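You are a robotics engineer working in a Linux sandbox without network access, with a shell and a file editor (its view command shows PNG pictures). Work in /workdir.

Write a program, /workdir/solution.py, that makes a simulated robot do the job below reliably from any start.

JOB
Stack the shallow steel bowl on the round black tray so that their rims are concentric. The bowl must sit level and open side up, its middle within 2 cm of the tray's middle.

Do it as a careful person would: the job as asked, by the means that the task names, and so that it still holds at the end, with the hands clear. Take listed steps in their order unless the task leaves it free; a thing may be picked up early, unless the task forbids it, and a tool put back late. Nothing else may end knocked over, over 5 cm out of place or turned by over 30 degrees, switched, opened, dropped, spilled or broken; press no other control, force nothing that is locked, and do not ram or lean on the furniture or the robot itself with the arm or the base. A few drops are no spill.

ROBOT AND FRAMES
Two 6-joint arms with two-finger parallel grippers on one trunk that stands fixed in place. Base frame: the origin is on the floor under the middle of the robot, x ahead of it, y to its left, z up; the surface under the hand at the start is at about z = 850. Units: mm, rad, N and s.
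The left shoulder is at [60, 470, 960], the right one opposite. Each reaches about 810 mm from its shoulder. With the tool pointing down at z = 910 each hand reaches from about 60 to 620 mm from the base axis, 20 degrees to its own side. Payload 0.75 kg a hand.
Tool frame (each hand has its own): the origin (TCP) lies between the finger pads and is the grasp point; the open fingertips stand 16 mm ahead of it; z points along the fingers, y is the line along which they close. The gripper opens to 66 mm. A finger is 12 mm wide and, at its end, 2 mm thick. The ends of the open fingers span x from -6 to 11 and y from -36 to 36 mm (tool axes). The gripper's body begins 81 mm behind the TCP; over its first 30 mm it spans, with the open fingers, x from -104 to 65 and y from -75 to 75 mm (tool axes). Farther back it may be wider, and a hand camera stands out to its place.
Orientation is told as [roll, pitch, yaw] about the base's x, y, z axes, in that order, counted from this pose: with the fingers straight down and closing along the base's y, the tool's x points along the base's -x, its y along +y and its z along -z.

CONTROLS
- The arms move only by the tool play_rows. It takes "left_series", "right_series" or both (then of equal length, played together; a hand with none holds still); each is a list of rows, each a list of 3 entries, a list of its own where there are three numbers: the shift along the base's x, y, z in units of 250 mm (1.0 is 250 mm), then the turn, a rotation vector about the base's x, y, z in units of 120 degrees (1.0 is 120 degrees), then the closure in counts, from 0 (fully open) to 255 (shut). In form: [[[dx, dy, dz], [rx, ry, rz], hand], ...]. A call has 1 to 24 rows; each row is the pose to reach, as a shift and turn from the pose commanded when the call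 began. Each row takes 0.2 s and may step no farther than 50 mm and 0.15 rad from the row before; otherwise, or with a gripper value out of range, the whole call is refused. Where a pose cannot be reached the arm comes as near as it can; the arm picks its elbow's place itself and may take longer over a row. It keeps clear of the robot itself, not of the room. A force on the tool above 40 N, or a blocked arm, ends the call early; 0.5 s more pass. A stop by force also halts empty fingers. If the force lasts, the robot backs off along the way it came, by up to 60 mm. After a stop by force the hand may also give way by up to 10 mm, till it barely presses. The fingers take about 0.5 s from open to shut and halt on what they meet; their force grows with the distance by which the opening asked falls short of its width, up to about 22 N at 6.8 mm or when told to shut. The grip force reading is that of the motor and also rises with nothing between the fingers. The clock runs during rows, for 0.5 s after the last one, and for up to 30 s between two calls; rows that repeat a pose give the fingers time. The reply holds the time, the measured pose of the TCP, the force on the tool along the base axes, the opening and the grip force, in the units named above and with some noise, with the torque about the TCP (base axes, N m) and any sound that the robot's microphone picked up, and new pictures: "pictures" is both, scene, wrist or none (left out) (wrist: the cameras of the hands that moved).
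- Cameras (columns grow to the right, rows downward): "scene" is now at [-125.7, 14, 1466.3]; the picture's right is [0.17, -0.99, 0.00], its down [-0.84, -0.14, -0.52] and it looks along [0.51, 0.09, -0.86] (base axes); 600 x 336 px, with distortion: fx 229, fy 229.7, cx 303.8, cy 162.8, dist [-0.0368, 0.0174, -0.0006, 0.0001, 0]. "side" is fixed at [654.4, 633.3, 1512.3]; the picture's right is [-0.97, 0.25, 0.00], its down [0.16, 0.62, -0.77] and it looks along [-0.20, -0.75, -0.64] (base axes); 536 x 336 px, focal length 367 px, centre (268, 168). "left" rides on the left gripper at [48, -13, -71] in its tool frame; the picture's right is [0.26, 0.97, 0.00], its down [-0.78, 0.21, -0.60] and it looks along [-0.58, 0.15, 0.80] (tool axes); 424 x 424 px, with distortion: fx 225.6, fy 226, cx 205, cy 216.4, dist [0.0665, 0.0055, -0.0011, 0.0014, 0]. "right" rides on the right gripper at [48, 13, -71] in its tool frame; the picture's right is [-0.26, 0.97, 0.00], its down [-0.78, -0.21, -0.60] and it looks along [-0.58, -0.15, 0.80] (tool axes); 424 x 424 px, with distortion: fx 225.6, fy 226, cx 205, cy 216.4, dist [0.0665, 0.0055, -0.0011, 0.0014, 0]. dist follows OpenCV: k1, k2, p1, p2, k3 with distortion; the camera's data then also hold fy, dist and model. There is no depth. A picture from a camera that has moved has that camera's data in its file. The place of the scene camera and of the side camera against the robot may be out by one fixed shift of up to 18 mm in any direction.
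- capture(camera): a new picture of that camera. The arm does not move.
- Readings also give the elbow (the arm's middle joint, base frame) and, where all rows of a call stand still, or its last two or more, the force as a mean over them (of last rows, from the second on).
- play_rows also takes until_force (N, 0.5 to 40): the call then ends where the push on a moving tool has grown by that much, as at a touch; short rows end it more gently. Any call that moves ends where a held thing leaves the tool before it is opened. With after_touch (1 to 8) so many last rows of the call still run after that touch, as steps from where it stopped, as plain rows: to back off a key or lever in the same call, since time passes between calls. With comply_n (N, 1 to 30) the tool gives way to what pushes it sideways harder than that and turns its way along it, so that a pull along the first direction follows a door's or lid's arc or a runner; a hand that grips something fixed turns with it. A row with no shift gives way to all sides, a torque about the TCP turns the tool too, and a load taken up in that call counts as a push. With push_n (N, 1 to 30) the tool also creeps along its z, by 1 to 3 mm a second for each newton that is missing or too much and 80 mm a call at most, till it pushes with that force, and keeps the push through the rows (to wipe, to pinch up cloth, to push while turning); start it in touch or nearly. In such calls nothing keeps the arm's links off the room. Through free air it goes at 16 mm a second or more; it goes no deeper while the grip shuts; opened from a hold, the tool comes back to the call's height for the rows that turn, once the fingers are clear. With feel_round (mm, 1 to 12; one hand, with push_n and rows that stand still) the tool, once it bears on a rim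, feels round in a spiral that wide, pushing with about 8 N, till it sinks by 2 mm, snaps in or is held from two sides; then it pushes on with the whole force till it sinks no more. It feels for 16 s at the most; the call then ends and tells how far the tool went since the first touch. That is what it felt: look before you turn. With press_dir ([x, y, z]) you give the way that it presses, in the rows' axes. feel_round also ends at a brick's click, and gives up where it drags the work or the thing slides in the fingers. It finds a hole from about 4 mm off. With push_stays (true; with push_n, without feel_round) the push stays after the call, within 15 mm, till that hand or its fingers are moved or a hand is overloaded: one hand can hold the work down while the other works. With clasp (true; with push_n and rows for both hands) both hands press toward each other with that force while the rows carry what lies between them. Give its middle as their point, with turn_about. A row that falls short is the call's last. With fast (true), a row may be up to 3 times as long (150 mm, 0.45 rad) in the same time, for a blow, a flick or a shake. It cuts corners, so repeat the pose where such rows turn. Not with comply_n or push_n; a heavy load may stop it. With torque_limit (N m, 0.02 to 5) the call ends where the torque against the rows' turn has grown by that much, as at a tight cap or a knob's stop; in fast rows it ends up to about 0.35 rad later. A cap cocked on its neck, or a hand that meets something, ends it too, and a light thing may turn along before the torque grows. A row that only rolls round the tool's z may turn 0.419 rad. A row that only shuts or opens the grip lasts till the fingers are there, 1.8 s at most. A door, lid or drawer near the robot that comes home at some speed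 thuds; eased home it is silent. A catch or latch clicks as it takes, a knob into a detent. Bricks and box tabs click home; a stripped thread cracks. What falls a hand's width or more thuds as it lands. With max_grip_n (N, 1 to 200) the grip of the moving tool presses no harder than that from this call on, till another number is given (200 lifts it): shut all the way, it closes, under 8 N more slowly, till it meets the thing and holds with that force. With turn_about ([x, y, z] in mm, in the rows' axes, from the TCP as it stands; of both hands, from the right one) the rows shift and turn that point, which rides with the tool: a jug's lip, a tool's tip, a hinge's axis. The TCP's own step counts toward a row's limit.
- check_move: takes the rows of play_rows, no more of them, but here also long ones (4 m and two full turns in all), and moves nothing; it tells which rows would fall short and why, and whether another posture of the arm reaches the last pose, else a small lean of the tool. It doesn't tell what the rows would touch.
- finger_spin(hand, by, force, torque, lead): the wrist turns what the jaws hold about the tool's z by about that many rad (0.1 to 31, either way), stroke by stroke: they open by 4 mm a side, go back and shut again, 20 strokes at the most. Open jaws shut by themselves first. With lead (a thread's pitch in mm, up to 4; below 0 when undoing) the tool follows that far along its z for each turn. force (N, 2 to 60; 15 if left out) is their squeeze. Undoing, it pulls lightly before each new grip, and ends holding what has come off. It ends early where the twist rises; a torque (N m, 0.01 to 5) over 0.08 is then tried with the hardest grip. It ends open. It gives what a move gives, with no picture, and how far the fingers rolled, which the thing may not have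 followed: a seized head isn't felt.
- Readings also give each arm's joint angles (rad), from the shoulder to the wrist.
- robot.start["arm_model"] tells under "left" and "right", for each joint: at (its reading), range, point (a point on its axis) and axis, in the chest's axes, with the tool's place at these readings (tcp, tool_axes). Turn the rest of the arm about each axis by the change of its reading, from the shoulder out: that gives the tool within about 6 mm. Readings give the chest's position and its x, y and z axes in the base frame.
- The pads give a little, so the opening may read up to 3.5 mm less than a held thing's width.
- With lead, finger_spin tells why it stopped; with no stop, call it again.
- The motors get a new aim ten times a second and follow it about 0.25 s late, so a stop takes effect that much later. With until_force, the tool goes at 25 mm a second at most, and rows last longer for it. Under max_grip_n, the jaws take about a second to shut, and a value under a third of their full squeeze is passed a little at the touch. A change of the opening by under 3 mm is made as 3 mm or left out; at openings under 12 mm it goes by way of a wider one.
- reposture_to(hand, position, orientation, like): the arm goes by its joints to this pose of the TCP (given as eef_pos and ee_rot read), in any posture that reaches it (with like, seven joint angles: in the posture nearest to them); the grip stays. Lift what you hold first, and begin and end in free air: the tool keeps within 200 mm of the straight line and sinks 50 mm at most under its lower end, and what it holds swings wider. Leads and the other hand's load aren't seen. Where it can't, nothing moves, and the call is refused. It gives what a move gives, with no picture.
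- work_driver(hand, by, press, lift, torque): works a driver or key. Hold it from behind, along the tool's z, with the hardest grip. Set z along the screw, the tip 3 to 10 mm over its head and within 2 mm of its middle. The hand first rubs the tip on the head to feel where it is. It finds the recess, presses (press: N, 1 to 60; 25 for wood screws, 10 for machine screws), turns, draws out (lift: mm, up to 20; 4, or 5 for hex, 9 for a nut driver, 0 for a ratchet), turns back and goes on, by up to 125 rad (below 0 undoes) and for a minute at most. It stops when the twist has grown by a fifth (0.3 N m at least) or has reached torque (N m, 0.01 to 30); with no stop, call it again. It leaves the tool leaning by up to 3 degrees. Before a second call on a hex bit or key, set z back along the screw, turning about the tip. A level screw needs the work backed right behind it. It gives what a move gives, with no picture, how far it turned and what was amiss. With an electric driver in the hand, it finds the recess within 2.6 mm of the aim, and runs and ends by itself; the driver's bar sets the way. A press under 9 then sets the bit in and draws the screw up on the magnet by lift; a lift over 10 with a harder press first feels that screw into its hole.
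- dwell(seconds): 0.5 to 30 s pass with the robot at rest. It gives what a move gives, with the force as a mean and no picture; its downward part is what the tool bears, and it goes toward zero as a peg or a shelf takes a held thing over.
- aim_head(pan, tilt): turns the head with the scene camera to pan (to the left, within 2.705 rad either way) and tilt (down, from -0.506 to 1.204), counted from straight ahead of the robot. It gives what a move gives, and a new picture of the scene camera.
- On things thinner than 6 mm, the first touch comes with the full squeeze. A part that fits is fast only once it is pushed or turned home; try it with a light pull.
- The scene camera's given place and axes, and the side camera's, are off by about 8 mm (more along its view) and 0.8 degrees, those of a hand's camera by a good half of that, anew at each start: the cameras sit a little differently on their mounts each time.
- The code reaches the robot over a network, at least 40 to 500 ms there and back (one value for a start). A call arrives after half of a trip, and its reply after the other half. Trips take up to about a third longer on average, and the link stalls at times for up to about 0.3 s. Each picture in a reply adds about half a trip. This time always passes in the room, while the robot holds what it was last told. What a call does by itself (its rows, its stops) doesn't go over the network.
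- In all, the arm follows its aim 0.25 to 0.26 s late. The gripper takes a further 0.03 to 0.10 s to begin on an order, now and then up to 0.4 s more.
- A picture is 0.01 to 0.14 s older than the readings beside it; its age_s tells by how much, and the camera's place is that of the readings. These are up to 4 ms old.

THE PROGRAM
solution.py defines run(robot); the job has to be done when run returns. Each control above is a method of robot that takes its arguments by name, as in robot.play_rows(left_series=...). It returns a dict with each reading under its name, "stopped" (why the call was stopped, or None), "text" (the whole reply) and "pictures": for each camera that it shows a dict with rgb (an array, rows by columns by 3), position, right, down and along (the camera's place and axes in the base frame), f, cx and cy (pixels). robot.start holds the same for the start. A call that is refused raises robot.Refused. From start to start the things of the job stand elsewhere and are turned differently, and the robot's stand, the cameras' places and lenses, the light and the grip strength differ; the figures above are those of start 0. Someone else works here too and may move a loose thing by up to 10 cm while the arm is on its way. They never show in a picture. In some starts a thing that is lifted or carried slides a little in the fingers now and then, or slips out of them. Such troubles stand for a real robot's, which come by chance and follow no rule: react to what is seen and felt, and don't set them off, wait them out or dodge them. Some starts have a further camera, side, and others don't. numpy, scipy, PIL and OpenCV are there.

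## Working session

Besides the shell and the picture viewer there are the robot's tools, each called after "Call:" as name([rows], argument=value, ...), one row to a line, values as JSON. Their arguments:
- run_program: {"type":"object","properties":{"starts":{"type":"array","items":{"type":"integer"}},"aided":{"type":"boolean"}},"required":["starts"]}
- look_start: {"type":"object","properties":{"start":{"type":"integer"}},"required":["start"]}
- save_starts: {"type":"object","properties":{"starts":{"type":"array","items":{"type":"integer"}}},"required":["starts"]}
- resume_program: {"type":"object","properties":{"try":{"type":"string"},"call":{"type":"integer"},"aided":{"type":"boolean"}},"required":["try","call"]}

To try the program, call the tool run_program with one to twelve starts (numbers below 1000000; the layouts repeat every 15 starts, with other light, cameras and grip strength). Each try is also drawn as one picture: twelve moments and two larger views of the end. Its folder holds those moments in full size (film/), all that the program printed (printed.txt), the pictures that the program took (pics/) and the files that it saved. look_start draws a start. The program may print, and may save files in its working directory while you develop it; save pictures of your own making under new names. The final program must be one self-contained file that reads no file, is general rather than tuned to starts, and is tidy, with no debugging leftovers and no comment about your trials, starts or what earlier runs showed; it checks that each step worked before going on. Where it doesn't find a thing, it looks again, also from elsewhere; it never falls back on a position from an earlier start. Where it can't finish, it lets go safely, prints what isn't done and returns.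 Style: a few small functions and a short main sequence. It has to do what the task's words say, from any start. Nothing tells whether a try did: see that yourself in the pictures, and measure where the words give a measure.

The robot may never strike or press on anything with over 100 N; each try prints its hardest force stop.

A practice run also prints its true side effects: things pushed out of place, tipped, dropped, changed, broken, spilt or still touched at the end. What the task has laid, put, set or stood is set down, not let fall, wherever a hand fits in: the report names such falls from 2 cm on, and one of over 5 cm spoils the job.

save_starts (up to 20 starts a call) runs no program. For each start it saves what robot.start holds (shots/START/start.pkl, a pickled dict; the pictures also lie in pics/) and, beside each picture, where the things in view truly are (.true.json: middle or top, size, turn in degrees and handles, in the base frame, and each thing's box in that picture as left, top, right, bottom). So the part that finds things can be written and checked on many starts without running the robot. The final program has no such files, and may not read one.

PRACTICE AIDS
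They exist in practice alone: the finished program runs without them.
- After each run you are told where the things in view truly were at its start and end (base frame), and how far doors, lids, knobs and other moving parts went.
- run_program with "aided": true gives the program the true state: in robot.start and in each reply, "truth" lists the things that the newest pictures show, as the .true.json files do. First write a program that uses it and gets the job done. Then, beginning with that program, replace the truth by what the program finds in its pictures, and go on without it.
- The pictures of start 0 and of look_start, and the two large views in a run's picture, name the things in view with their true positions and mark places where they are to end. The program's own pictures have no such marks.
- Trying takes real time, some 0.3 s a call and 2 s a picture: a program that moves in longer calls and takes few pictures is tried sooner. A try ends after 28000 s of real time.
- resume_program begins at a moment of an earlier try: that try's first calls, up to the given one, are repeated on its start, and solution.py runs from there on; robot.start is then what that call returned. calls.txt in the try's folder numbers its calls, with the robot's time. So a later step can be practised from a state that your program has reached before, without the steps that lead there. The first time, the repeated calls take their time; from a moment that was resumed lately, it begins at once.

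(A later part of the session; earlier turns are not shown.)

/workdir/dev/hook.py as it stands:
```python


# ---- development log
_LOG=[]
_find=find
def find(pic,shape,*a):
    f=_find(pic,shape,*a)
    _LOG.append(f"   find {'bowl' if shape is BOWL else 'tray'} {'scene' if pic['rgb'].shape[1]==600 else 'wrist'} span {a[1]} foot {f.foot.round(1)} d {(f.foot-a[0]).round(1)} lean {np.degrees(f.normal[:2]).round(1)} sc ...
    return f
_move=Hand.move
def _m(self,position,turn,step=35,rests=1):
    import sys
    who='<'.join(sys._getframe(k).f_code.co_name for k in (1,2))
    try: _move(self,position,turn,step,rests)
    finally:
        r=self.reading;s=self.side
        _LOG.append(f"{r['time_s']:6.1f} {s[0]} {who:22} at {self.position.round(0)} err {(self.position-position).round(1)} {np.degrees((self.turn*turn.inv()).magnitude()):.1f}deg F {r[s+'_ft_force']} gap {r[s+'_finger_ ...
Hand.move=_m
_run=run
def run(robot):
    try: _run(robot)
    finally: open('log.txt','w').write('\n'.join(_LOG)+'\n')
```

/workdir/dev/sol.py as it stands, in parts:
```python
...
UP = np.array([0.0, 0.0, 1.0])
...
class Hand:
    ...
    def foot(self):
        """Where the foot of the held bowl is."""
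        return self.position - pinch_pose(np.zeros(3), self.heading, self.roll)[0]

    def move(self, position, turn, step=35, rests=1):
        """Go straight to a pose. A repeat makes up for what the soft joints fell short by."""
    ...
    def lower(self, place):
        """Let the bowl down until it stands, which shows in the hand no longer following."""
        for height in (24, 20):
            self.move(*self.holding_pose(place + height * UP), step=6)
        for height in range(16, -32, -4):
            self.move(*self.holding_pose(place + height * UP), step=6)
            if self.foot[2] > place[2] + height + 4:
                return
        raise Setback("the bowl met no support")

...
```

View /workdir/runs/004_start11/film.png

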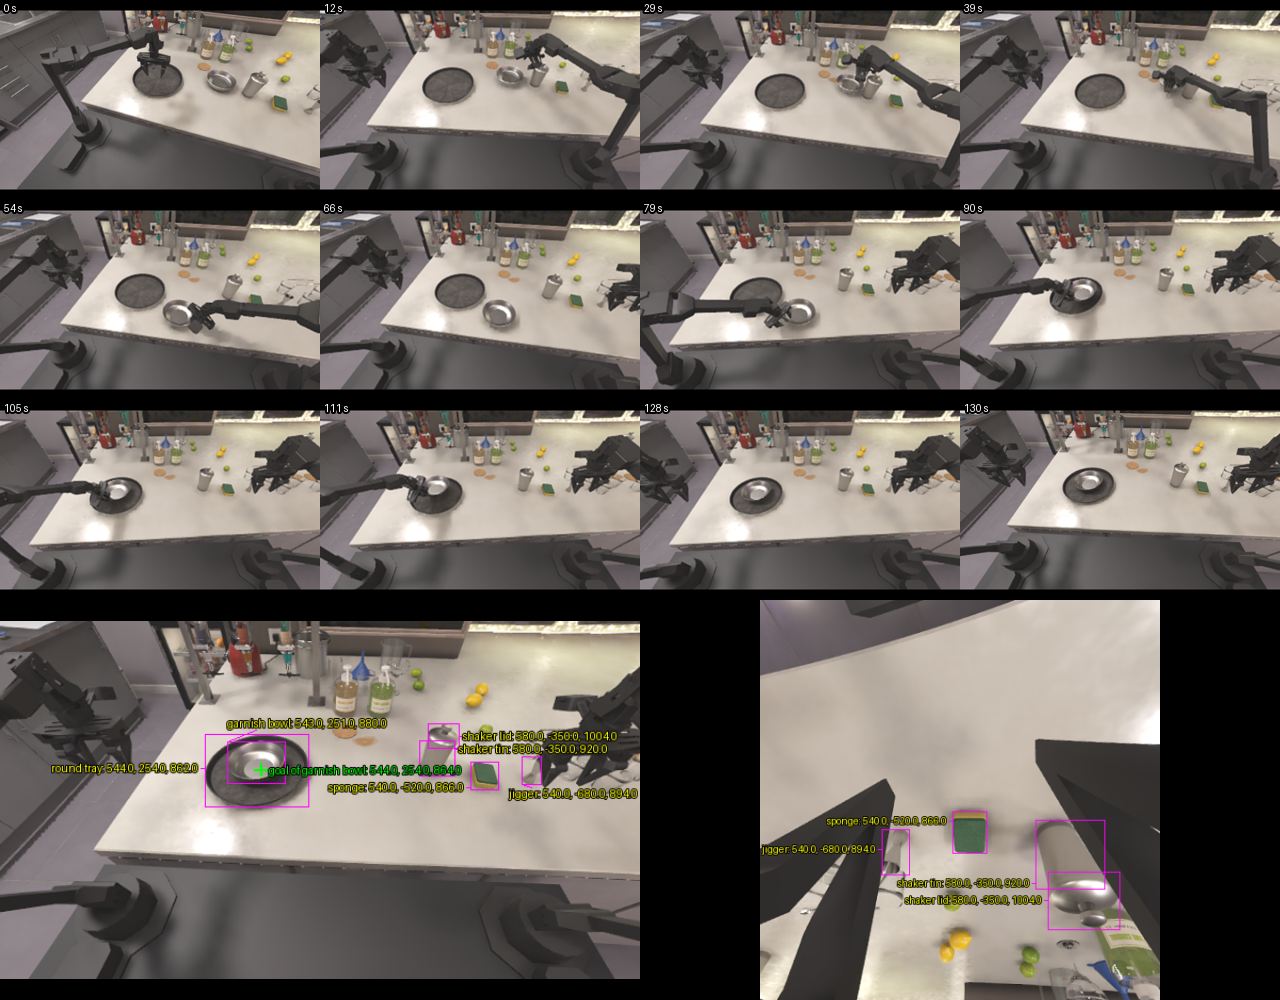

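```bash
cd /workdir; python - <<'E'
s=open('dev/sol.py').read()
s=s.replace('''            if self.foot[2] > place[2] + height + 4:
                return
''','''            lag = self.foot[2] - place[2] - height
            if lag > 4:
                return self.move(self.position + 1.5 * lag * UP, self.turn)  # eases the pressure
''')
open('dev/sol.py','w').write(s)
E
cat dev/sol.py dev/hook.py > solution.py; grep -h find runs/004_start12/log.txt runs/004_start13/log.txt | cut -c1-150
```

```text
   find tray scene span (350, 650) foot [515.8 251.3 822. ] d [ 15.8 251.3 -28. ] lean [ 0.2 -0.1] score 0.63
   find bowl scene span (350, 650) foot [ 415.6 -214.4  823.7] d [ -84.4 -214.4   -0.4] lean [-0.1  0. ] score 0.48
   find bowl wrist span 70 foot [ 429.5 -225.4  858.6] d [ 13.9 -11.    8.6] lean [ 0.2 -2.2] score 0.56
   find bowl wrist span 30 foot [ 431.9 -231.2  855.7] d [ 2.4 -5.8 -2.9] lean [-1.  -1.6] score 0.29
   find tray scene span 120 foot [516.2 251.4 821.7] d [ 0.4  0.1 -0.4] lean [ 0.2 -0.1] score 0.63
   find tray scene span (350, 650) foot [514.1 251.6 821.7] d [ 14.1 251.6 -28.3] lean [ 0.1 -0.2] score 0.63
   find bowl scene span (350, 650) foot [338.5  -2.2 823. ] d [-161.5   -2.2   -0.7] lean [-0.  -0.1] score 0.49
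   find bowl wrist span 70 foot [343.1 -27.6 853.2] d [  4.6 -25.4   3.2] lean [0.2 1.5] score 0.53
   find bowl wrist span 30 foot [345.  -22.  852.4] d [ 1.8  5.5 -0.8] lean [-1.2  2.3] score 0.29
   find tray scene span 120 foot [513.2 251.  821.7] d [-0.9 -0.7 -0. ] lean [ 0.1 -0.2] score 0.34
   find bowl scene span 80 foot [516.3 246.4 861.6] d [ 1.9 -5.4 -0.1] lean [ 1.3 -0.5] score 0.38
   find tray scene span 120 foot [513.4 251.5 821.7] d [ 0.2  0.5 -0. ] lean [ 0.1 -0.2] score 0.47
   find bowl scene span 25 foot [520.  250.7 825.9] d [4.7 1.  0.2] lean [-1.3 -1.5] score 0.33
   find tray scene span 120 foot [513.2 251.3 821.6] d [-0.2 -0.2 -0. ] lean [ 0.1 -0.2] score 0.47
   find bowl scene span 25 foot [514.1 252.4 825.9] d [-0.1  1.3  0.3] lean [-1.4 -1.5] score 0.32
   find tray scene span (350, 650) foot [517.5 252.1 823.6] d [ 17.5 252.1 -26.4] lean [ 0.3 -0.2] score 0.62
   find bowl scene span (350, 650) foot [515.5 250.1 826.4] d [ 15.5 250.1   0.7] lean [-0.1 -0. ] score 0.38
   find tray scene span (350, 650) foot [456.  323.6 845.9] d [-44.  323.6  -4.1] lean [-0.2 -0. ] score 0.62
   find bowl scene span (350, 650) foot [ 429.1 -129.6  848. ] d [-7.090e+01 -1.296e+02  1.000e-01] lean [-0.1 -0. ] score 0.41
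   find bowl wrist span 70 foot [ 441.7 -126.2  854.5] d [12.6  3.5  4.5] lean [-0.8  1.6] score 0.55
   find bowl wrist span 30 foot [ 441.4 -122.1  856.9] d [-0.2  4.   2.3] lean [-1.   1.4] score 0.31
   find tray scene span 120 foot [455.7 323.7 846. ] d [-0.3  0.   0.1] lean [-0.2 -0. ] score 0.34
   find bowl scene span 80 foot [460.4 301.  886. ] d [  4.  -23.2  -0.1] lean [ 0.2 -0.2] score 0.42
   find tray scene span 120 foot [455.7 324.5 846.3] d [-0.   0.8  0.3] lean [-0.2 -0. ] score 0.37
   find bowl scene span 25 foot [469.1 328.1 850.6] d [11.1  4.   0.2] lean [-2.1 -0.4] score 0.39
   find tray scene span 120 foot [455.4 322.8 846.2] d [-0.3 -1.7 -0.1] lean [-0.3 -0. ] score 0.41
   find bowl scene span 25 foot [462.4 322.8 850.5] d [ 3.7 -1.   0.3] lean [-3.7  0. ] score 0.41
   find tray scene span 120 foot [455.4 323.1 846.2] d [-0.   0.3 -0.1] lean [-0.3 -0. ] score 0.43
   find bowl scene span 25 foot [458.2 321.5 850.4] d [ 0.2 -0.9  0.2] lean [-3.2 -0.1] score 0.40
   find tray scene span (350, 650) foot [456.4 324.4 846.8] d [-43.6 324.4  -3.2] lean [-0.2 -0. ] score 0.62
   find bowl scene span (350, 650) foot [456.2 321.  849.3] d [-43.8 321.    0.4] lean [-0.1  0. ] score 0.33
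```

Call:
run_program(starts=[100,101,102,103,104,105,106,107,108,109,110,111])

```text
start 100: the program ran to its end; ended at 204 s after 146 calls; force stops 0; side effects: none; picture: runs/005_start100/film.png
truly, at the start (base frame, mm): garnish bowl middle [424.0, -279.0, 876.0], turned -103.0 degrees; round tray middle [669.0, 118.0, 862.0], turned 165.0 degrees; shaker lid middle [630.0, -400.0, 1004.0], turned -90.0 degrees; shaker tin middle [630.0, -400.0, 920.0], turned -90.0 degrees; bar power switch middle [203.0, -280.0, 673.0], turned to 90.0 degrees (shut 0.0, open 90.0)
truly, at the end (base frame, mm): garnish bowl middle [667.0, 120.0, 880.0], turned -67.0 degrees; round tray middle [669.0, 118.0, 862.0], turned 165.0 degrees; shaker lid middle [630.0, -400.0, 1004.0], turned -90.0 degrees; shaker tin middle [630.0, -400.0, 920.0], turned -90.0 degrees; sponge middle [590.0, -570.0, 866.0]
truly, parts that move: bar power switch turns from 0 (shut) to 90 (open) degrees: 90 at the start, 90 to 90 on the way, 90 at the end; gantry curacao push bar slides from 0 (shut) to 12 (open) mm: -0 at the start, -0 to -0 on the way, -0 at the end; gantry whisky push bar slides from 0 (shut) to 12 (open) mm: -0 at the start, -0 to -0 on the way, -0 at the end
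The bowl is 468 mm from the tray's middle.
Looking again: the bowl is not in the fingers.
The bowl is 374 mm from the tray's middle.
The bowl is 312 mm from the tray's middle.
The bowl is 19 mm from the tray's middle.
The bowl is 1 mm from the tray's middle.
Done: the bowl stands level in the middle of the tray.

start 101: the program ran to its end; ended at 160 s after 95 calls; force stops 0; side effects: none; picture: runs/005_start101/film.png
truly, at the start (base frame, mm): garnish bowl middle [624.0, -170.0, 876.0], turned 2.0 degrees; round tray middle [544.0, 254.0, 862.0], turned -81.0 degrees; jigger middle [540.0, -680.0, 894.0], turned -90.0 degrees; plastic cup middle [570.0, -830.0, 887.0], turned -10.0 degrees; plastic cup middle [515.0, -910.0, 887.0], turned 30.0 degrees; sponge middle [540.0, -520.0, 866.0]; plastic cup middle [680.0, -750.0, 887.0], turned 70.0 degrees; plastic cup middle [650.0, -940.0, 887.0], turned -50.0 degrees; shaker lid middle [580.0, -350.0, 1004.0], turned -90.0 degrees; shaker tin middle [580.0, -350.0, 920.0], turned -90.0 degrees
truly, at the end (base frame, mm): garnish bowl middle [544.0, 253.0, 880.0], turned 52.0 degrees; round tray middle [544.0, 254.0, 862.0], turned -81.0 degrees; shaker lid middle [580.0, -350.0, 1004.0], turned -90.0 degrees; sponge middle [540.0, -520.0, 866.0]; shaker tin middle [580.0, -350.0, 920.0], turned -90.0 degrees; jigger middle [540.0, -680.0, 894.0], turned -90.0 degrees
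truly, parts that move: lime cordial pump slides from 0 (shut) to 18 (open) mm: -0 at the start, -0 to -0 on the way, -0 at the end; sugar syrup pump slides from 0 (shut) to 18 (open) mm: -0 at the start, -0 to -0 on the way, -0 at the end
The bowl is 431 mm from the tray's middle.
Looking again: the bowl is not where it was.
The bowl is 341 mm from the tray's middle.
The bowl is 326 mm from the tray's middle.
The bowl is 1 mm from the tray's middle.
Done: the bowl stands level in the middle of the tray.

start 102: the program ran to its end; ended at 131 s after 90 calls; force stops 0; side effects: none; picture: runs/005_start102/film.png
truly, at the start (base frame, mm): garnish bowl middle [426.0, -230.0, 876.0], turned -34.0 degrees; round tray middle [514.0, 240.0, 862.0], turned -156.0 degrees; coaster middle [660.0, -190.0, 853.0], turned -90.0 degrees
truly, at the end (base frame, mm): garnish bowl middle [509.0, 239.0, 880.0], turned 13.0 degrees; round tray middle [514.0, 240.0, 862.0], turned -156.0 degrees; shaker lid middle [580.0, -450.0, 1004.0], turned -90.0 degrees; shaker tin middle [580.0, -450.0, 920.0], turned -90.0 degrees; sponge middle [540.0, -620.0, 866.0]
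The bowl is 476 mm from the tray's middle.
Looking again: the bowl is not in the fingers.
The bowl is 428 mm from the tray's middle.
Looking again: the bowl is not in the fingers.
The bowl is 257 mm from the tray's middle.
The bowl is 7 mm from the tray's middle.
Done: the bowl stands level in the middle of the tray.

start 103: the program ran to its end; ended at 137 s after 89 calls; force stops 0; side effects: none; picture: runs/005_start103/film.png
truly, at the start (base frame, mm): garnish bowl middle [433.0, -114.0, 876.0], turned 161.0 degrees; round tray middle [456.0, 343.0, 862.0], turned -141.0 degrees; coaster middle [626.0, -100.0, 853.0], turned -90.0 degrees; bar power switch middle [203.0, -280.0, 673.0], turned to 90.0 degrees (shut 0.0, open 90.0)
truly, at the end (base frame, mm): garnish bowl middle [452.0, 341.0, 880.0], turned -161.0 degrees; round tray middle [456.0, 343.0, 862.0], turned -140.0 degrees; shaker lid middle [630.0, -400.0, 1004.0], turned -90.0 degrees; shaker tin middle [630.0, -400.0, 920.0], turned -90.0 degrees; sponge middle [590.0, -570.0, 866.0]
truly, parts that move: bar power switch turns from 0 (shut) to 90 (open) degrees: 90 at the start, 90 to 90 on the way, 90 at the end
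The bowl is 455 mm from the tray's middle.
Looking again: the bowl is not where it was.
The bowl is 426 mm from the tray's middle.
The bowl is 341 mm from the tray's middle.
The bowl is 2 mm from the tray's middle.
Done: the bowl stands level in the middle of the tray.

start 104: the program ran to its end; ended at 116 s after 73 calls; force stops 0; side effects: none; picture: runs/005_start104/film.png
truly, at the start (base frame, mm): garnish bowl middle [349.0, -182.0, 876.0], turned -14.0 degrees; round tray middle [441.0, 150.0, 862.0], turned 175.0 degrees; coaster middle [539.0, -150.0, 853.0], turned -90.0 degrees; shaker lid middle [580.0, -450.0, 1004.0], turned -90.0 degrees; shaker tin middle [580.0, -450.0, 920.0], turned -90.0 degrees
truly, at the end (base frame, mm): garnish bowl middle [440.0, 151.0, 880.0], turned 23.0 degrees; round tray middle [441.0, 150.0, 862.0], turned 175.0 degrees; shaker lid middle [580.0, -450.0, 1004.0], turned -90.0 degrees; shaker tin middle [580.0, -450.0, 920.0], turned -90.0 degrees; sponge middle [540.0, -620.0, 866.0]
The bowl is 343 mm from the tray's middle.
The bowl is 274 mm from the tray's middle.
The bowl is 3 mm from the tray's middle.
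Done: the bowl stands level in the middle of the tray.

start 105: the program ran to its end; ended at 124 s after 78 calls; force stops 0; side effects: none; picture: runs/005_start105/film.png
truly, at the start (base frame, mm): garnish bowl middle [390.0, -253.0, 876.0], turned -101.0 degrees; round tray middle [561.0, 117.0, 862.0], turned 20.0 degrees; shaker lid middle [580.0, -400.0, 1004.0], turned -90.0 degrees; shaker tin middle [580.0, -400.0, 920.0], turned -90.0 degrees; coaster middle [660.0, -219.0, 853.0], turned -90.0 degrees
truly, at the end (base frame, mm): garnish bowl middle [559.0, 118.0, 880.0], turned -48.0 degrees; round tray middle [561.0, 117.0, 862.0], turned 20.0 degrees; shaker lid middle [580.0, -400.0, 1004.0], turned -90.0 degrees; shaker tin middle [580.0, -400.0, 920.0], turned -90.0 degrees; sponge middle [540.0, -570.0, 866.0]; jigger middle [540.0, -730.0, 894.0], turned -90.0 degrees
truly, parts that move: gantry curacao push bar slides from 0 (shut) to 12 (open) mm: -0 at the start, -0 to -0 on the way, -0 at the end; gantry whisky push bar slides from 0 (shut) to 12 (open) mm: -0 at the start, -0 to -0 on the way, -0 at the end
The bowl is 409 mm from the tray's middle.
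The bowl is 279 mm from the tray's middle.
The bowl is 7 mm from the tray's middle.
Done: the bowl stands level in the middle of the tray.

start 106: the program ran to its end; ended at 118 s after 84 calls; force stops 0; side effects: none; picture: runs/005_start106/film.png
truly, at the start (base frame, mm): garnish bowl middle [304.0, -247.0, 876.0], turned -158.0 degrees; round tray middle [416.0, 295.0, 862.0], turned -23.0 degrees; coaster middle [530.0, -150.0, 853.0], turned -90.0 degrees; shaker lid middle [580.0, -450.0, 1004.0], turned -90.0 degrees; shaker tin middle [580.0, -450.0, 920.0], turned -90.0 degrees
truly, at the end (base frame, mm): garnish bowl middle [411.0, 294.0, 880.0], turned -100.0 degrees; round tray middle [416.0, 295.0, 862.0], turned -23.0 degrees; shaker lid middle [580.0, -450.0, 1004.0], turned -90.0 degrees; shaker tin middle [580.0, -450.0, 920.0], turned -90.0 degrees; sponge middle [540.0, -620.0, 866.0]
The bowl is 550 mm from the tray's middle.
Looking again: the bowl is not where it was.
The bowl is 576 mm from the tray's middle.
The bowl is 332 mm from the tray's middle.
The bowl is 4 mm from the tray's middle.
Done: the bowl stands level in the middle of the tray.

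start 107: the program ran to its end; ended at 85 s after 66 calls; force stops 0; side effects: none; picture: runs/005_start107/film.png
truly, at the start (base frame, mm): garnish bowl middle [412.0, -85.0, 876.0], turned 140.0 degrees; round tray middle [465.0, 409.0, 862.0], turned 132.0 degrees; coaster middle [660.0, -13.0, 853.0], turned -90.0 degrees
truly, at the end (base frame, mm): garnish bowl middle [462.0, 406.0, 880.0], turned -174.0 degrees; round tray middle [465.0, 409.0, 862.0], turned 132.0 degrees; shaker lid middle [580.0, -400.0, 1004.0], turned -90.0 degrees; shaker tin middle [580.0, -400.0, 920.0], turned -90.0 degrees; sponge middle [540.0, -570.0, 866.0]; jigger middle [540.0, -730.0, 894.0], turned -90.0 degrees
The bowl is 495 mm from the tray's middle.
The bowl is 5 mm from the tray's middle.
Done: the bowl stands level in the middle of the tray.

start 108: the program ran to its end; ended at 70 s after 52 calls; force stops 0; side effects: none; picture: runs/005_start108/film.png
truly, at the start (base frame, mm): garnish bowl middle [390.0, -93.0, 876.0], turned 14.0 degrees; round tray middle [441.0, 328.0, 862.0], turned -87.0 degrees
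truly, at the end (base frame, mm): garnish bowl middle [438.0, 326.0, 880.0], turned 52.0 degrees; round tray middle [441.0, 328.0, 862.0], turned -87.0 degrees; shaker lid middle [580.0, -400.0, 1004.0], turned -90.0 degrees; shaker tin middle [580.0, -400.0, 920.0], turned -90.0 degrees; sponge middle [540.0, -570.0, 866.0]; jigger middle [540.0, -730.0, 894.0], turned -90.0 degrees
The bowl is 423 mm from the tray's middle.
The bowl is 1 mm from the tray's middle.
Done: the bowl stands level in the middle of the tray.

start 109: the program ran to its end; ended at 88 s after 53 calls; force stops 0; side effects: none; picture: runs/005_start109/film.png
truly, at the start (base frame, mm): garnish bowl middle [318.0, -54.0, 876.0], turned -3.0 degrees; round tray middle [432.0, 324.0, 862.0], turned -80.0 degrees; coaster middle [660.0, -31.0, 853.0], turned -90.0 degrees
truly, at the end (base frame, mm): garnish bowl middle [428.0, 324.0, 880.0], turned 40.0 degrees; round tray middle [432.0, 324.0, 862.0], turned -80.0 degrees; shaker lid middle [580.0, -450.0, 1004.0], turned -90.0 degrees; shaker tin middle [580.0, -450.0, 920.0], turned -90.0 degrees; sponge middle [540.0, -620.0, 866.0]
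The bowl is 393 mm from the tray's middle.
The bowl is 3 mm from the tray's middle.
Done: the bowl stands level in the middle of the tray.

start 110: the program ran to its end; ended at 66 s after 40 calls; force stops 0; side effects: none; picture: runs/005_start110/film.png
truly, at the start (base frame, mm): garnish bowl middle [389.0, -28.0, 876.0], turned 14.0 degrees; round tray middle [540.0, 315.0, 862.0], turned 169.0 degrees; coaster middle [660.0, 19.0, 853.0], turned -90.0 degrees
truly, at the end (base frame, mm): garnish bowl middle [539.0, 315.0, 880.0], turned 50.0 degrees; round tray middle [540.0, 315.0, 862.0], turned 169.0 degrees; shaker lid middle [580.0, -450.0, 1004.0], turned -90.0 degrees; shaker tin middle [580.0, -450.0, 920.0], turned -90.0 degrees; sponge middle [540.0, -620.0, 866.0]
The bowl is 374 mm from the tray's middle.
The bowl is 1 mm from the tray's middle.
Done: the bowl stands level in the middle of the tray.

start 111: the program ran to its end; ended at 86 s after 58 calls; force stops 0; side effects: none; picture: runs/005_start111/film.png
truly, at the start (base frame, mm): garnish bowl middle [389.0, -159.0, 876.0], turned -174.0 degrees; round tray middle [453.0, 280.0, 862.0], turned 12.0 degrees
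truly, at the end (base frame, mm): garnish bowl middle [452.0, 281.0, 880.0], turned -143.0 degrees; round tray middle [453.0, 280.0, 862.0], turned 12.0 degrees; shaker lid middle [630.0, -400.0, 1004.0], turned -90.0 degrees; sponge middle [590.0, -570.0, 866.0]; shaker tin middle [630.0, -400.0, 920.0], turned -90.0 degrees
truly, parts that move: bar power switch turns from 0 (shut) to 90 (open) degrees: 90 at the start, 90 to 90 on the way, 90 at the end
The bowl is 441 mm from the tray's middle.
Looking again: the bowl is not where it was.
The bowl is 359 mm from the tray's middle.
The bowl is 1 mm from the tray's middle.
Done: the bowl stands level in the middle of the tray.
```

```bash
cd /workdir; for s in 100 102; do echo == $s; grep -B9 -A5 '!!' runs/005_start$s/log.txt | cut -c1-330; done; echo; grep -c '!!' runs/005_*/log.txt
```

```text
== 100
== 102
  53.9 r _m<carry               at [ 318. -153.  928.] err [-0.1 -1.8 -1.7] 0.3deg F [-8.0, -10.9, -3.5] gap 2.5 24.8
  55.1 r _m<carry               at [ 306. -113.  932.] err [ 1.6 -0.5  1.6] 0.2deg F [-8.3, -12.0, -4.1] gap 2.5 25.0
  56.3 r _m<carry               at [293. -73. 930.] err [1.3 1.  0.2] 0.2deg F [-7.5, -13.2, -3.0] gap 2.3 25.1
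  57.3 r _m<settle              at [292. -71. 930.] err [0.1 2.6 0.1] 0.2deg F [0.1, -3.5, 2.0] gap 2.3 24.8
   find tray scene span 120 foot [523.2 244.2 844.8] d [ 0.8  0.4 -0.2] lean [-0.2 -0.3] score 0.62
  59.3 r _m<lower               at [291. -72. 918.] err [-0.5  2.4  3.9] 0.8deg F [0.8, 2.6, 6.5] gap 2.5 24.9
  60.5 r _m<lower               at [291. -73. 915.] err [-0.5  1.3  4.7] 0.9deg F [-0.7, -0.2, 10.4] gap 2.5 25.4
  61.6 r _m<lower               at [291. -74. 906.] err [-0.4 -0.4 -0.3] 0.3deg F [2.6, 1.2, 8.4] gap 2.5 25.1
  62.6 r _m<lower               at [291. -74. 902.] err [-0.2 -0.3  0.5] 0.3deg F [0.7, 0.1, 9.9] gap 2.6 25.0
  64.1 r _m<lower               at [291. -74. 896.] err [-0.6  0.2 -2.3] 0.0deg F [3.2, 4.1, 1.3] gap 0.0 19.6 !! time_s: 64.1 | left_eef_pos: [270.6, 471.2, 1106.0] | left_ee_rot: [-0.019, 0.005, 0.002] | left_ft_force: [0.9, 0.0, 0.8] | left_moment: [0.0, 0.15, 0.02] | left_finger_gap: 66.0 | left_gripper_force: 0.1 | left_joi
  65.9 r _m<set_grip            at [291. -74. 896.] err [0.  0.3 0.3] 0.1deg F [2.9, 5.0, 1.7] gap 51.0 0.2
  67.9 r _m<withdraw            at [277. -97. 988.] err [ -1.5   0.3 -11.1] 1.7deg F [0.1, 0.4, -9.1] gap 51.0 0.1
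  71.1 r _m<withdraw            at [ 273. -466. 1112.] err [ 2.9  4.  12.2] 3.0deg F [-3.0, 1.0, -10.3] gap 65.9 0.0
   find tray scene span (350, 650) foot [523.9 243.  846. ] d [ 23.9 243.   -4. ] lean [-0.  -0.1] score 0.59
   find bowl scene span (350, 650) foot [369.8  36.7 846.8] d [-130.2   36.7   -1.2] lean [ 0.2 -0. ] score 0.50

runs/005_start100/log.txt:0
runs/005_start101/log.txt:0
runs/005_start102/log.txt:1
runs/005_start103/log.txt:0
runs/005_start104/log.txt:0
runs/005_start105/log.txt:0
runs/005_start106/log.txt:0
runs/005_start107/log.txt:0
runs/005_start108/log.txt:0
runs/005_start109/log.txt:0
runs/005_start110/log.txt:0
runs/005_start111/log.txt:0
```

```bash
cd /workdir; awk '/span 80/{c++} c==1' runs/005_start100/log.txt | head -52 | cut -c1-140
```

```text
   find bowl scene span 80 foot [671.5 124.8 905.7] d [ -8.  -14.1  -0.1] lean [ 0.5 -0.4] score 0.30
  95.9 l _m<settle              at [602. 161. 942.] err [-0.1 -0.1 -0.3] 0.0deg F [-23.2, 14.5, -6.4] gap 2.4 33.2
  96.7 l _m<carry               at [607. 168. 941.] err [-1.  -4.3 -1.4] 0.3deg F [3.3, -1.7, 1.9] gap 2.4 33.0
  97.7 l _m<settle              at [608. 172. 936.] err [ 0.3  0.4 -6.1] 0.4deg F [2.2, -2.5, -1.4] gap 2.4 33.8
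  98.9 l _m<settle              at [607. 173. 937.] err [-1.   1.3 -5. ] 0.9deg F [-1.7, -0.6, -3.9] gap 2.4 33.4
  99.9 l _m<settle              at [609. 173. 939.] err [ 1.   0.7 -2.8] 0.4deg F [-12.2, 5.4, -7.9] gap 2.4 33.2
 101.3 l _m<lower               at [608. 173. 928.] err [0.6 0.8 2.1] 0.0deg F [21.1, -10.7, 2.4] gap 2.4 33.3
 102.6 l _m<lower               at [608. 173. 923.] err [0.  1.4 0.8] 0.1deg F [12.2, -6.0, -0.9] gap 2.4 33.3
 103.6 l _m<lower               at [608. 172. 918.] err [-0.4  0.5 -0.7] 0.3deg F [8.0, -4.0, -1.8] gap 2.4 32.7
 104.6 l _m<lower               at [609. 172. 917.] err [0.9 0.3 3. ] 0.8deg F [9.1, -4.1, -1.2] gap 2.4 32.9
 105.8 l _m<lower               at [608. 172. 918.] err [ 0.6 -0.2  7.4] 0.8deg F [-4.8, 2.5, -1.5] gap 2.4 33.5
 106.8 l _m<lower               at [607. 172. 922.] err [-1.4  0.2 -7. ] 0.9deg F [-14.5, 9.5, -7.2] gap 2.4 33.1
   find tray scene span 120 foot [670.5 134.7 866.1] d [-7.4 -2.2  0.3] lean [-0.  -0.1] score 0.25
   find bowl scene span 25 foot [703.2 136.2 870.1] d [26.1 -0.7 -0. ] lean [-0.7 -0.3] score 0.30
 109.3 l _m<settle              at [607. 172. 937.] err [-0.5  0.  -5.8] 0.5deg F [-10.4, 6.3, -8.9] gap 2.4 33.2
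 110.3 l _m<settle              at [607. 170. 940.] err [-0.3 -1.7 -2.8] 0.6deg F [-6.3, 3.3, -8.4] gap 2.4 33.0
 111.1 l _m<carry               at [603. 172. 937.] err [ 2.4  1.5 -5.2] 0.5deg F [28.3, -14.1, -0.5] gap 2.4 32.9
 112.1 l _m<settle              at [601. 170. 942.] err [ 0.4  0.2 -0.1] 0.3deg F [27.8, -14.9, 0.7] gap 2.4 32.7
 113.5 l _m<lower               at [600. 170. 935.] err [-0.5 -0.4  8.2] 0.5deg F [20.9, -10.9, 1.5] gap 2.4 32.6
 114.9 l _m<lower               at [599. 170. 928.] err [-1.4 -0.8  5.2] 0.7deg F [16.7, -9.3, 1.3] gap 2.4 32.9
 116.1 l _m<lower               at [600. 170. 928.] err [-1.  -0.3  9.7] 0.7deg F [-20.6, 12.7, -4.1] gap 2.4 32.3
 117.1 l _m<lower               at [600. 170. 940.] err [ 0.7  0.1 -3.2] 0.4deg F [-13.8, 8.8, -5.0] gap 2.4 33.5
   find tray scene span 120 foot [677.1 136.9 866.5] d [6.6 2.1 0.3] lean [-0.1 -0.1] score 0.32
   find bowl scene span 25 foot [723.2 137.1 870.6] d [53.   2.6  0.1] lean [-1.4 -1.1] score 0.32
 119.2 l _m<settle              at [600. 170. 940.] err [-0.1  0.  -2.9] 0.2deg F [-15.6, 8.8, -7.3] gap 2.4 32.8
 120.0 l _m<carry               at [607. 171. 950.] err [-0.4 -1.1  7.7] 1.1deg F [-25.1, 11.8, -7.5] gap 2.4 33.2
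 121.0 l _m<settle              at [607. 171. 943.] err [-0.4 -0.5 -0.2] 0.4deg F [-25.0, 12.5, -7.3] gap 2.4 33.3
 122.4 l _m<lower               at [609. 171. 931.] err [ 1.5 -1.   4.3] 0.2deg F [4.6, -3.6, 4.4] gap 2.4 33.1
 123.6 l _m<lower               at [608. 172. 920.] err [ 0.8  0.6 -2.9] 0.2deg F [4.3, -2.7, 3.9] gap 2.4 32.8
 124.6 l _m<lower               at [607. 173. 917.] err [ 0.   1.1 -1.4] 0.2deg F [7.4, -3.1, 3.1] gap 2.4 33.0
 125.7 l _m<lower               at [607. 173. 915.] err [-0.3  1.3  0.1] 0.2deg F [8.8, -4.4, 4.5] gap 2.4 32.7
 126.7 l _m<lower               at [607. 171. 914.] err [ 0.  -0.5  3.4] 0.3deg F [4.7, -3.2, 4.5] gap 2.4 32.8
 127.9 l _m<lower               at [608. 171. 911.] err [ 1.  -0.9  3.9] 0.7deg F [3.7, -1.5, 5.8] gap 2.4 32.8
 129.1 l _m<lower               at [609. 171. 908.] err [ 1.6 -0.8  5.6] 1.0deg F [-5.2, 3.0, 6.0] gap 2.4 32.8
 130.1 l _m<lower               at [607. 172. 909.] err [-1.9  0.7 -7.9] 0.7deg F [-12.5, 6.9, 0.9] gap 2.4 32.6
   find tray scene span 120 foot [673.9 136.  867.1] d [-3.2 -0.8  0.6] lean [-0.1 -0.1] score 0.31
   find bowl scene span 25 foot [693.2 137.9 871.3] d [16.4  1.1  0.3] lean [-1.9 -0.8] score 0.30
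 133.4 l _m<set_grip            at [607. 172. 909.] err [0.4 0.2 0.5] 0.2deg F [-7.6, 5.2, -2.1] gap 50.0 0.1
 135.4 l _m<withdraw            at [588. 183. 988.] err [  2.2  -1.2 -25.7] 2.9deg F [3.9, -1.0, -7.1] gap 50.0 0.0
 138.8 l _m<withdraw            at [ 272.  467. 1130.] err [ 2.4 -3.1 30.4] 3.6deg F [9.5, -1.7, 5.1] gap 66.0 0.1
   find tray scene span (350, 650) foot [680.1 137.2 864.4] d [180.1 137.2  14.4] lean [-0.1 -0.1] score 0.44
   find bowl scene span (350, 650) foot [699.  136.8 867.2] d [199.  136.8   0.8] lean [-0.1 -0.1] score 0.38
 146.0 l _m<pick_up             at [ 576.  132. 1045.] err [-4.   5.8 -5.5] 1.7deg F [-24.4, 17.6, -10.9] gap 66.0 0.1
   find bowl wrist span 70 foot [688.1 119.4 864.6] d [-10.9 -17.4  14.6] lean [-0.5 -0.3] score 0.55
 148.1 l _m<settle              at [584. 168. 938.] err [ -2.4  -1.6 -20.5] 2.0deg F [23.1, -15.7, 1.5] gap 50.0 0.0
 149.1 l _m<settle              at [587. 170. 955.] err [ 0.6 -0.2 -3.9] 0.4deg F [-0.6, -0.2, -7.1] gap 50.0 0.0
 150.1 l _m<settle              at [587. 170. 957.] err [ 0.7 -0.2 -1.7] 0.5deg F [0.1, -2.6, -8.5] gap 50.0 0.1
   find bowl wrist span 30 foot [688.8 120.8 862.2] d [ 0.7  1.5 -2.4] lean [ 0.2 -0.6] score 0.33
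 151.8 l _m<pick_up             at [593. 168. 970.] err [-1.6 -0.5 24.6] 2.6deg F [-20.3, 11.6, -4.9] gap 50.0 0.0
 153.6 l _m<settle              at [609. 162. 903.] err [-2.9  1.5 -0.6] 0.3deg F [-22.1, 10.8, -1.1] gap 50.0 0.0
 155.4 l _m<set_grip            at [611. 161. 903.] err [ 2.1 -0.8 -0.6] 0.3deg F [-21.4, 11.8, 0.2] gap 2.4 33.1
 157.0 l _m<settle              at [611. 161. 928.] err [  0.2   0.5 -11.7] 0.9deg F [-17.7, 11.8, -6.3] gap 2.4 33.1
```

```bash
cd /workdir; for s in 100 102; do echo == $s; grep -m1 -B11 -A6 'gap 0.0' runs/005_start$s/log.txt | cut -c1-135; done; grep '!!' runs/005_start102/log.txt | sed 's/.*head pan//' ; grep -h -o 'gap [0-9.]* [0-9.]*' runs/005_start10[0-9]/log.txt | awk '$2<10{print $2}' | sort -n | uniq -c | tr '\n' ' '
```

```text
== 100
   3.2 l _m<withdraw            at [ 271.  471. 1103.] err [1.1 1.2 3. ] 1.1deg F [4.9, -1.6, -2.7] gap 66.0 0.1
   5.8 r _m<withdraw            at [ 275. -470. 1102.] err [4.7 0.  2.5] 0.4deg F [12.2, 1.8, 8.4] gap 66.0 0.0
   find tray scene span (350, 650) foot [676.1 136.6 865.5] d [176.1 136.6  15.5] lean [-0.1 -0.1] score 0.53
   find bowl scene span (350, 650) foot [ 422.4 -256.9  867. ] d [ -77.6 -256.9   -0.5] lean [-0. -0.] score 0.44
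  12.2 r _m<pick_up             at [ 296. -253. 1055.] err [-6.2 -0.6  4.7] 1.0deg F [-0.2, -1.1, 6.5] gap 66.0 0.1
   find bowl wrist span 70 foot [ 420.5 -275.3  851.1] d [ -1.9 -18.4   1.1] lean [ 1.1 -2.6] score 0.54
  14.7 r _m<settle              at [ 328. -344.  951.] err [ 0.2 -0.   1.3] 0.5deg F [0.0, 1.2, 8.4] gap 50.0 0.0
   find bowl wrist span 30 foot [ 436.9 -260.9  853.4] d [16.3 14.4  2.3] lean [ 0.9 -1.5] score 0.25
  16.7 r _m<pick_up             at [ 342. -322.  929.] err [-5.4 -3.3 -5.8] 1.0deg F [-11.2, -7.3, -0.3] gap 50.0 0.1
  18.1 r _m<settle              at [ 364. -309.  894.] err [ 1.1 -1.   0.2] 0.3deg F [-9.2, -5.9, 1.2] gap 50.0 0.0
  19.7 r _m<set_grip            at [ 365. -308.  894.] err [0.9 1.  0.2] 0.3deg F [-5.4, -3.6, 2.8] gap 0.0 17.2
  21.5 r _m<set_grip            at [ 366. -308.  894.] err [ 0.5 -0.7 -0.2] 0.3deg F [-10.0, -7.8, -1.4] gap 50.0 0.1
  23.5 r _m<withdraw            at [ 344. -320.  988.] err [ -0.1   2.7 -10.1] 1.7deg F [1.1, 1.7, -11.1] gap 50.0 0.0
  26.2 r _m<withdraw            at [ 275. -468. 1105.] err [4.8 1.9 5.4] 3.3deg F [1.7, 1.4, -8.2] gap 66.0 0.1
   find tray scene span (350, 650) foot [671.8 136.5 865.1] d [171.8 136.5  15.1] lean [-0.2 -0.1] score 0.52
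   find bowl scene span (350, 650) foot [ 468.2 -177.2  866.2] d [ -31.8 -177.2   -0.9] lean [ 0. -0.] score 0.41
  32.6 r _m<pick_up             at [ 346. -188. 1052.] err [-2.2 -4.7  2.1] 2.4deg F [-8.7, -11.0, -5.4] gap 66.0 0.0
== 102
  51.5 r _m<settle              at [ 347. -226.  930.] err [-0.3 -0.3 -0.2] 0.5deg F [1.3, 1.3, -12.3] gap 2.5 24.9
  52.7 r _m<carry               at [ 334. -188.  945.] err [ 2.   0.8 15.4] 2.1deg F [-9.1, -12.1, -3.7] gap 6.1 22.4
  53.9 r _m<carry               at [ 318. -153.  928.] err [-0.1 -1.8 -1.7] 0.3deg F [-8.0, -10.9, -3.5] gap 2.5 24.8
  55.1 r _m<carry               at [ 306. -113.  932.] err [ 1.6 -0.5  1.6] 0.2deg F [-8.3, -12.0, -4.1] gap 2.5 25.0
  56.3 r _m<carry               at [293. -73. 930.] err [1.3 1.  0.2] 0.2deg F [-7.5, -13.2, -3.0] gap 2.3 25.1
  57.3 r _m<settle              at [292. -71. 930.] err [0.1 2.6 0.1] 0.2deg F [0.1, -3.5, 2.0] gap 2.3 24.8
   find tray scene span 120 foot [523.2 244.2 844.8] d [ 0.8  0.4 -0.2] lean [-0.2 -0.3] score 0.62
  59.3 r _m<lower               at [291. -72. 918.] err [-0.5  2.4  3.9] 0.8deg F [0.8, 2.6, 6.5] gap 2.5 24.9
  60.5 r _m<lower               at [291. -73. 915.] err [-0.5  1.3  4.7] 0.9deg F [-0.7, -0.2, 10.4] gap 2.5 25.4
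  61.6 r _m<lower               at [291. -74. 906.] err [-0.4 -0.4 -0.3] 0.3deg F [2.6, 1.2, 8.4] gap 2.5 25.1
  62.6 r _m<lower               at [291. -74. 902.] err [-0.2 -0.3  0.5] 0.3deg F [0.7, 0.1, 9.9] gap 2.6 25.0
  64.1 r _m<lower               at [291. -74. 896.] err [-0.6  0.2 -2.3] 0.0deg F [3.2, 4.1, 1.3] gap 0.0 19.6 !! time_s: 64.1 | left_e
  65.9 r _m<set_grip            at [291. -74. 896.] err [0.  0.3 0.3] 0.1deg F [2.9, 5.0, 1.7] gap 51.0 0.2
  67.9 r _m<withdraw            at [277. -97. 988.] err [ -1.5   0.3 -11.1] 1.7deg F [0.1, 0.4, -9.1] gap 51.0 0.1
  71.1 r _m<withdraw            at [ 273. -466. 1112.] err [ 2.9  4.  12.2] 3.0deg F [-3.0, 1.0, -10.3] gap 65.9 0.0
   find tray scene span (350, 650) foot [523.9 243.  846. ] d [ 23.9 243.   -4. ] lean [-0.  -0.1] score 0.59
   find bowl scene span (350, 650) foot [369.8  36.7 846.8] d [-130.2   36.7   -1.2] lean [ 0.2 -0. ] score 0.50
  78.3 l _m<pick_up             at [ 257.   86. 1048.] err [-1.6  5.2 -2. ] 1.5deg F [-3.0, 9.7, -3.6] gap 66.0 0.2
, tilt: [0.15, 0.799] | stopped in row 2 (right hand): the held thing left the tool; the commanded pose is now the measured one
      2 0.0      16 2.3     169 2.4      91 2.5      66 2.6      10 2.7       2 2.9       5 3.0       2 3.1      13 3.2       3 3.3       1 3.4      50 3.6       7 3.7      58 3.8       1 4.1       1 4.3       1 6.1 
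```

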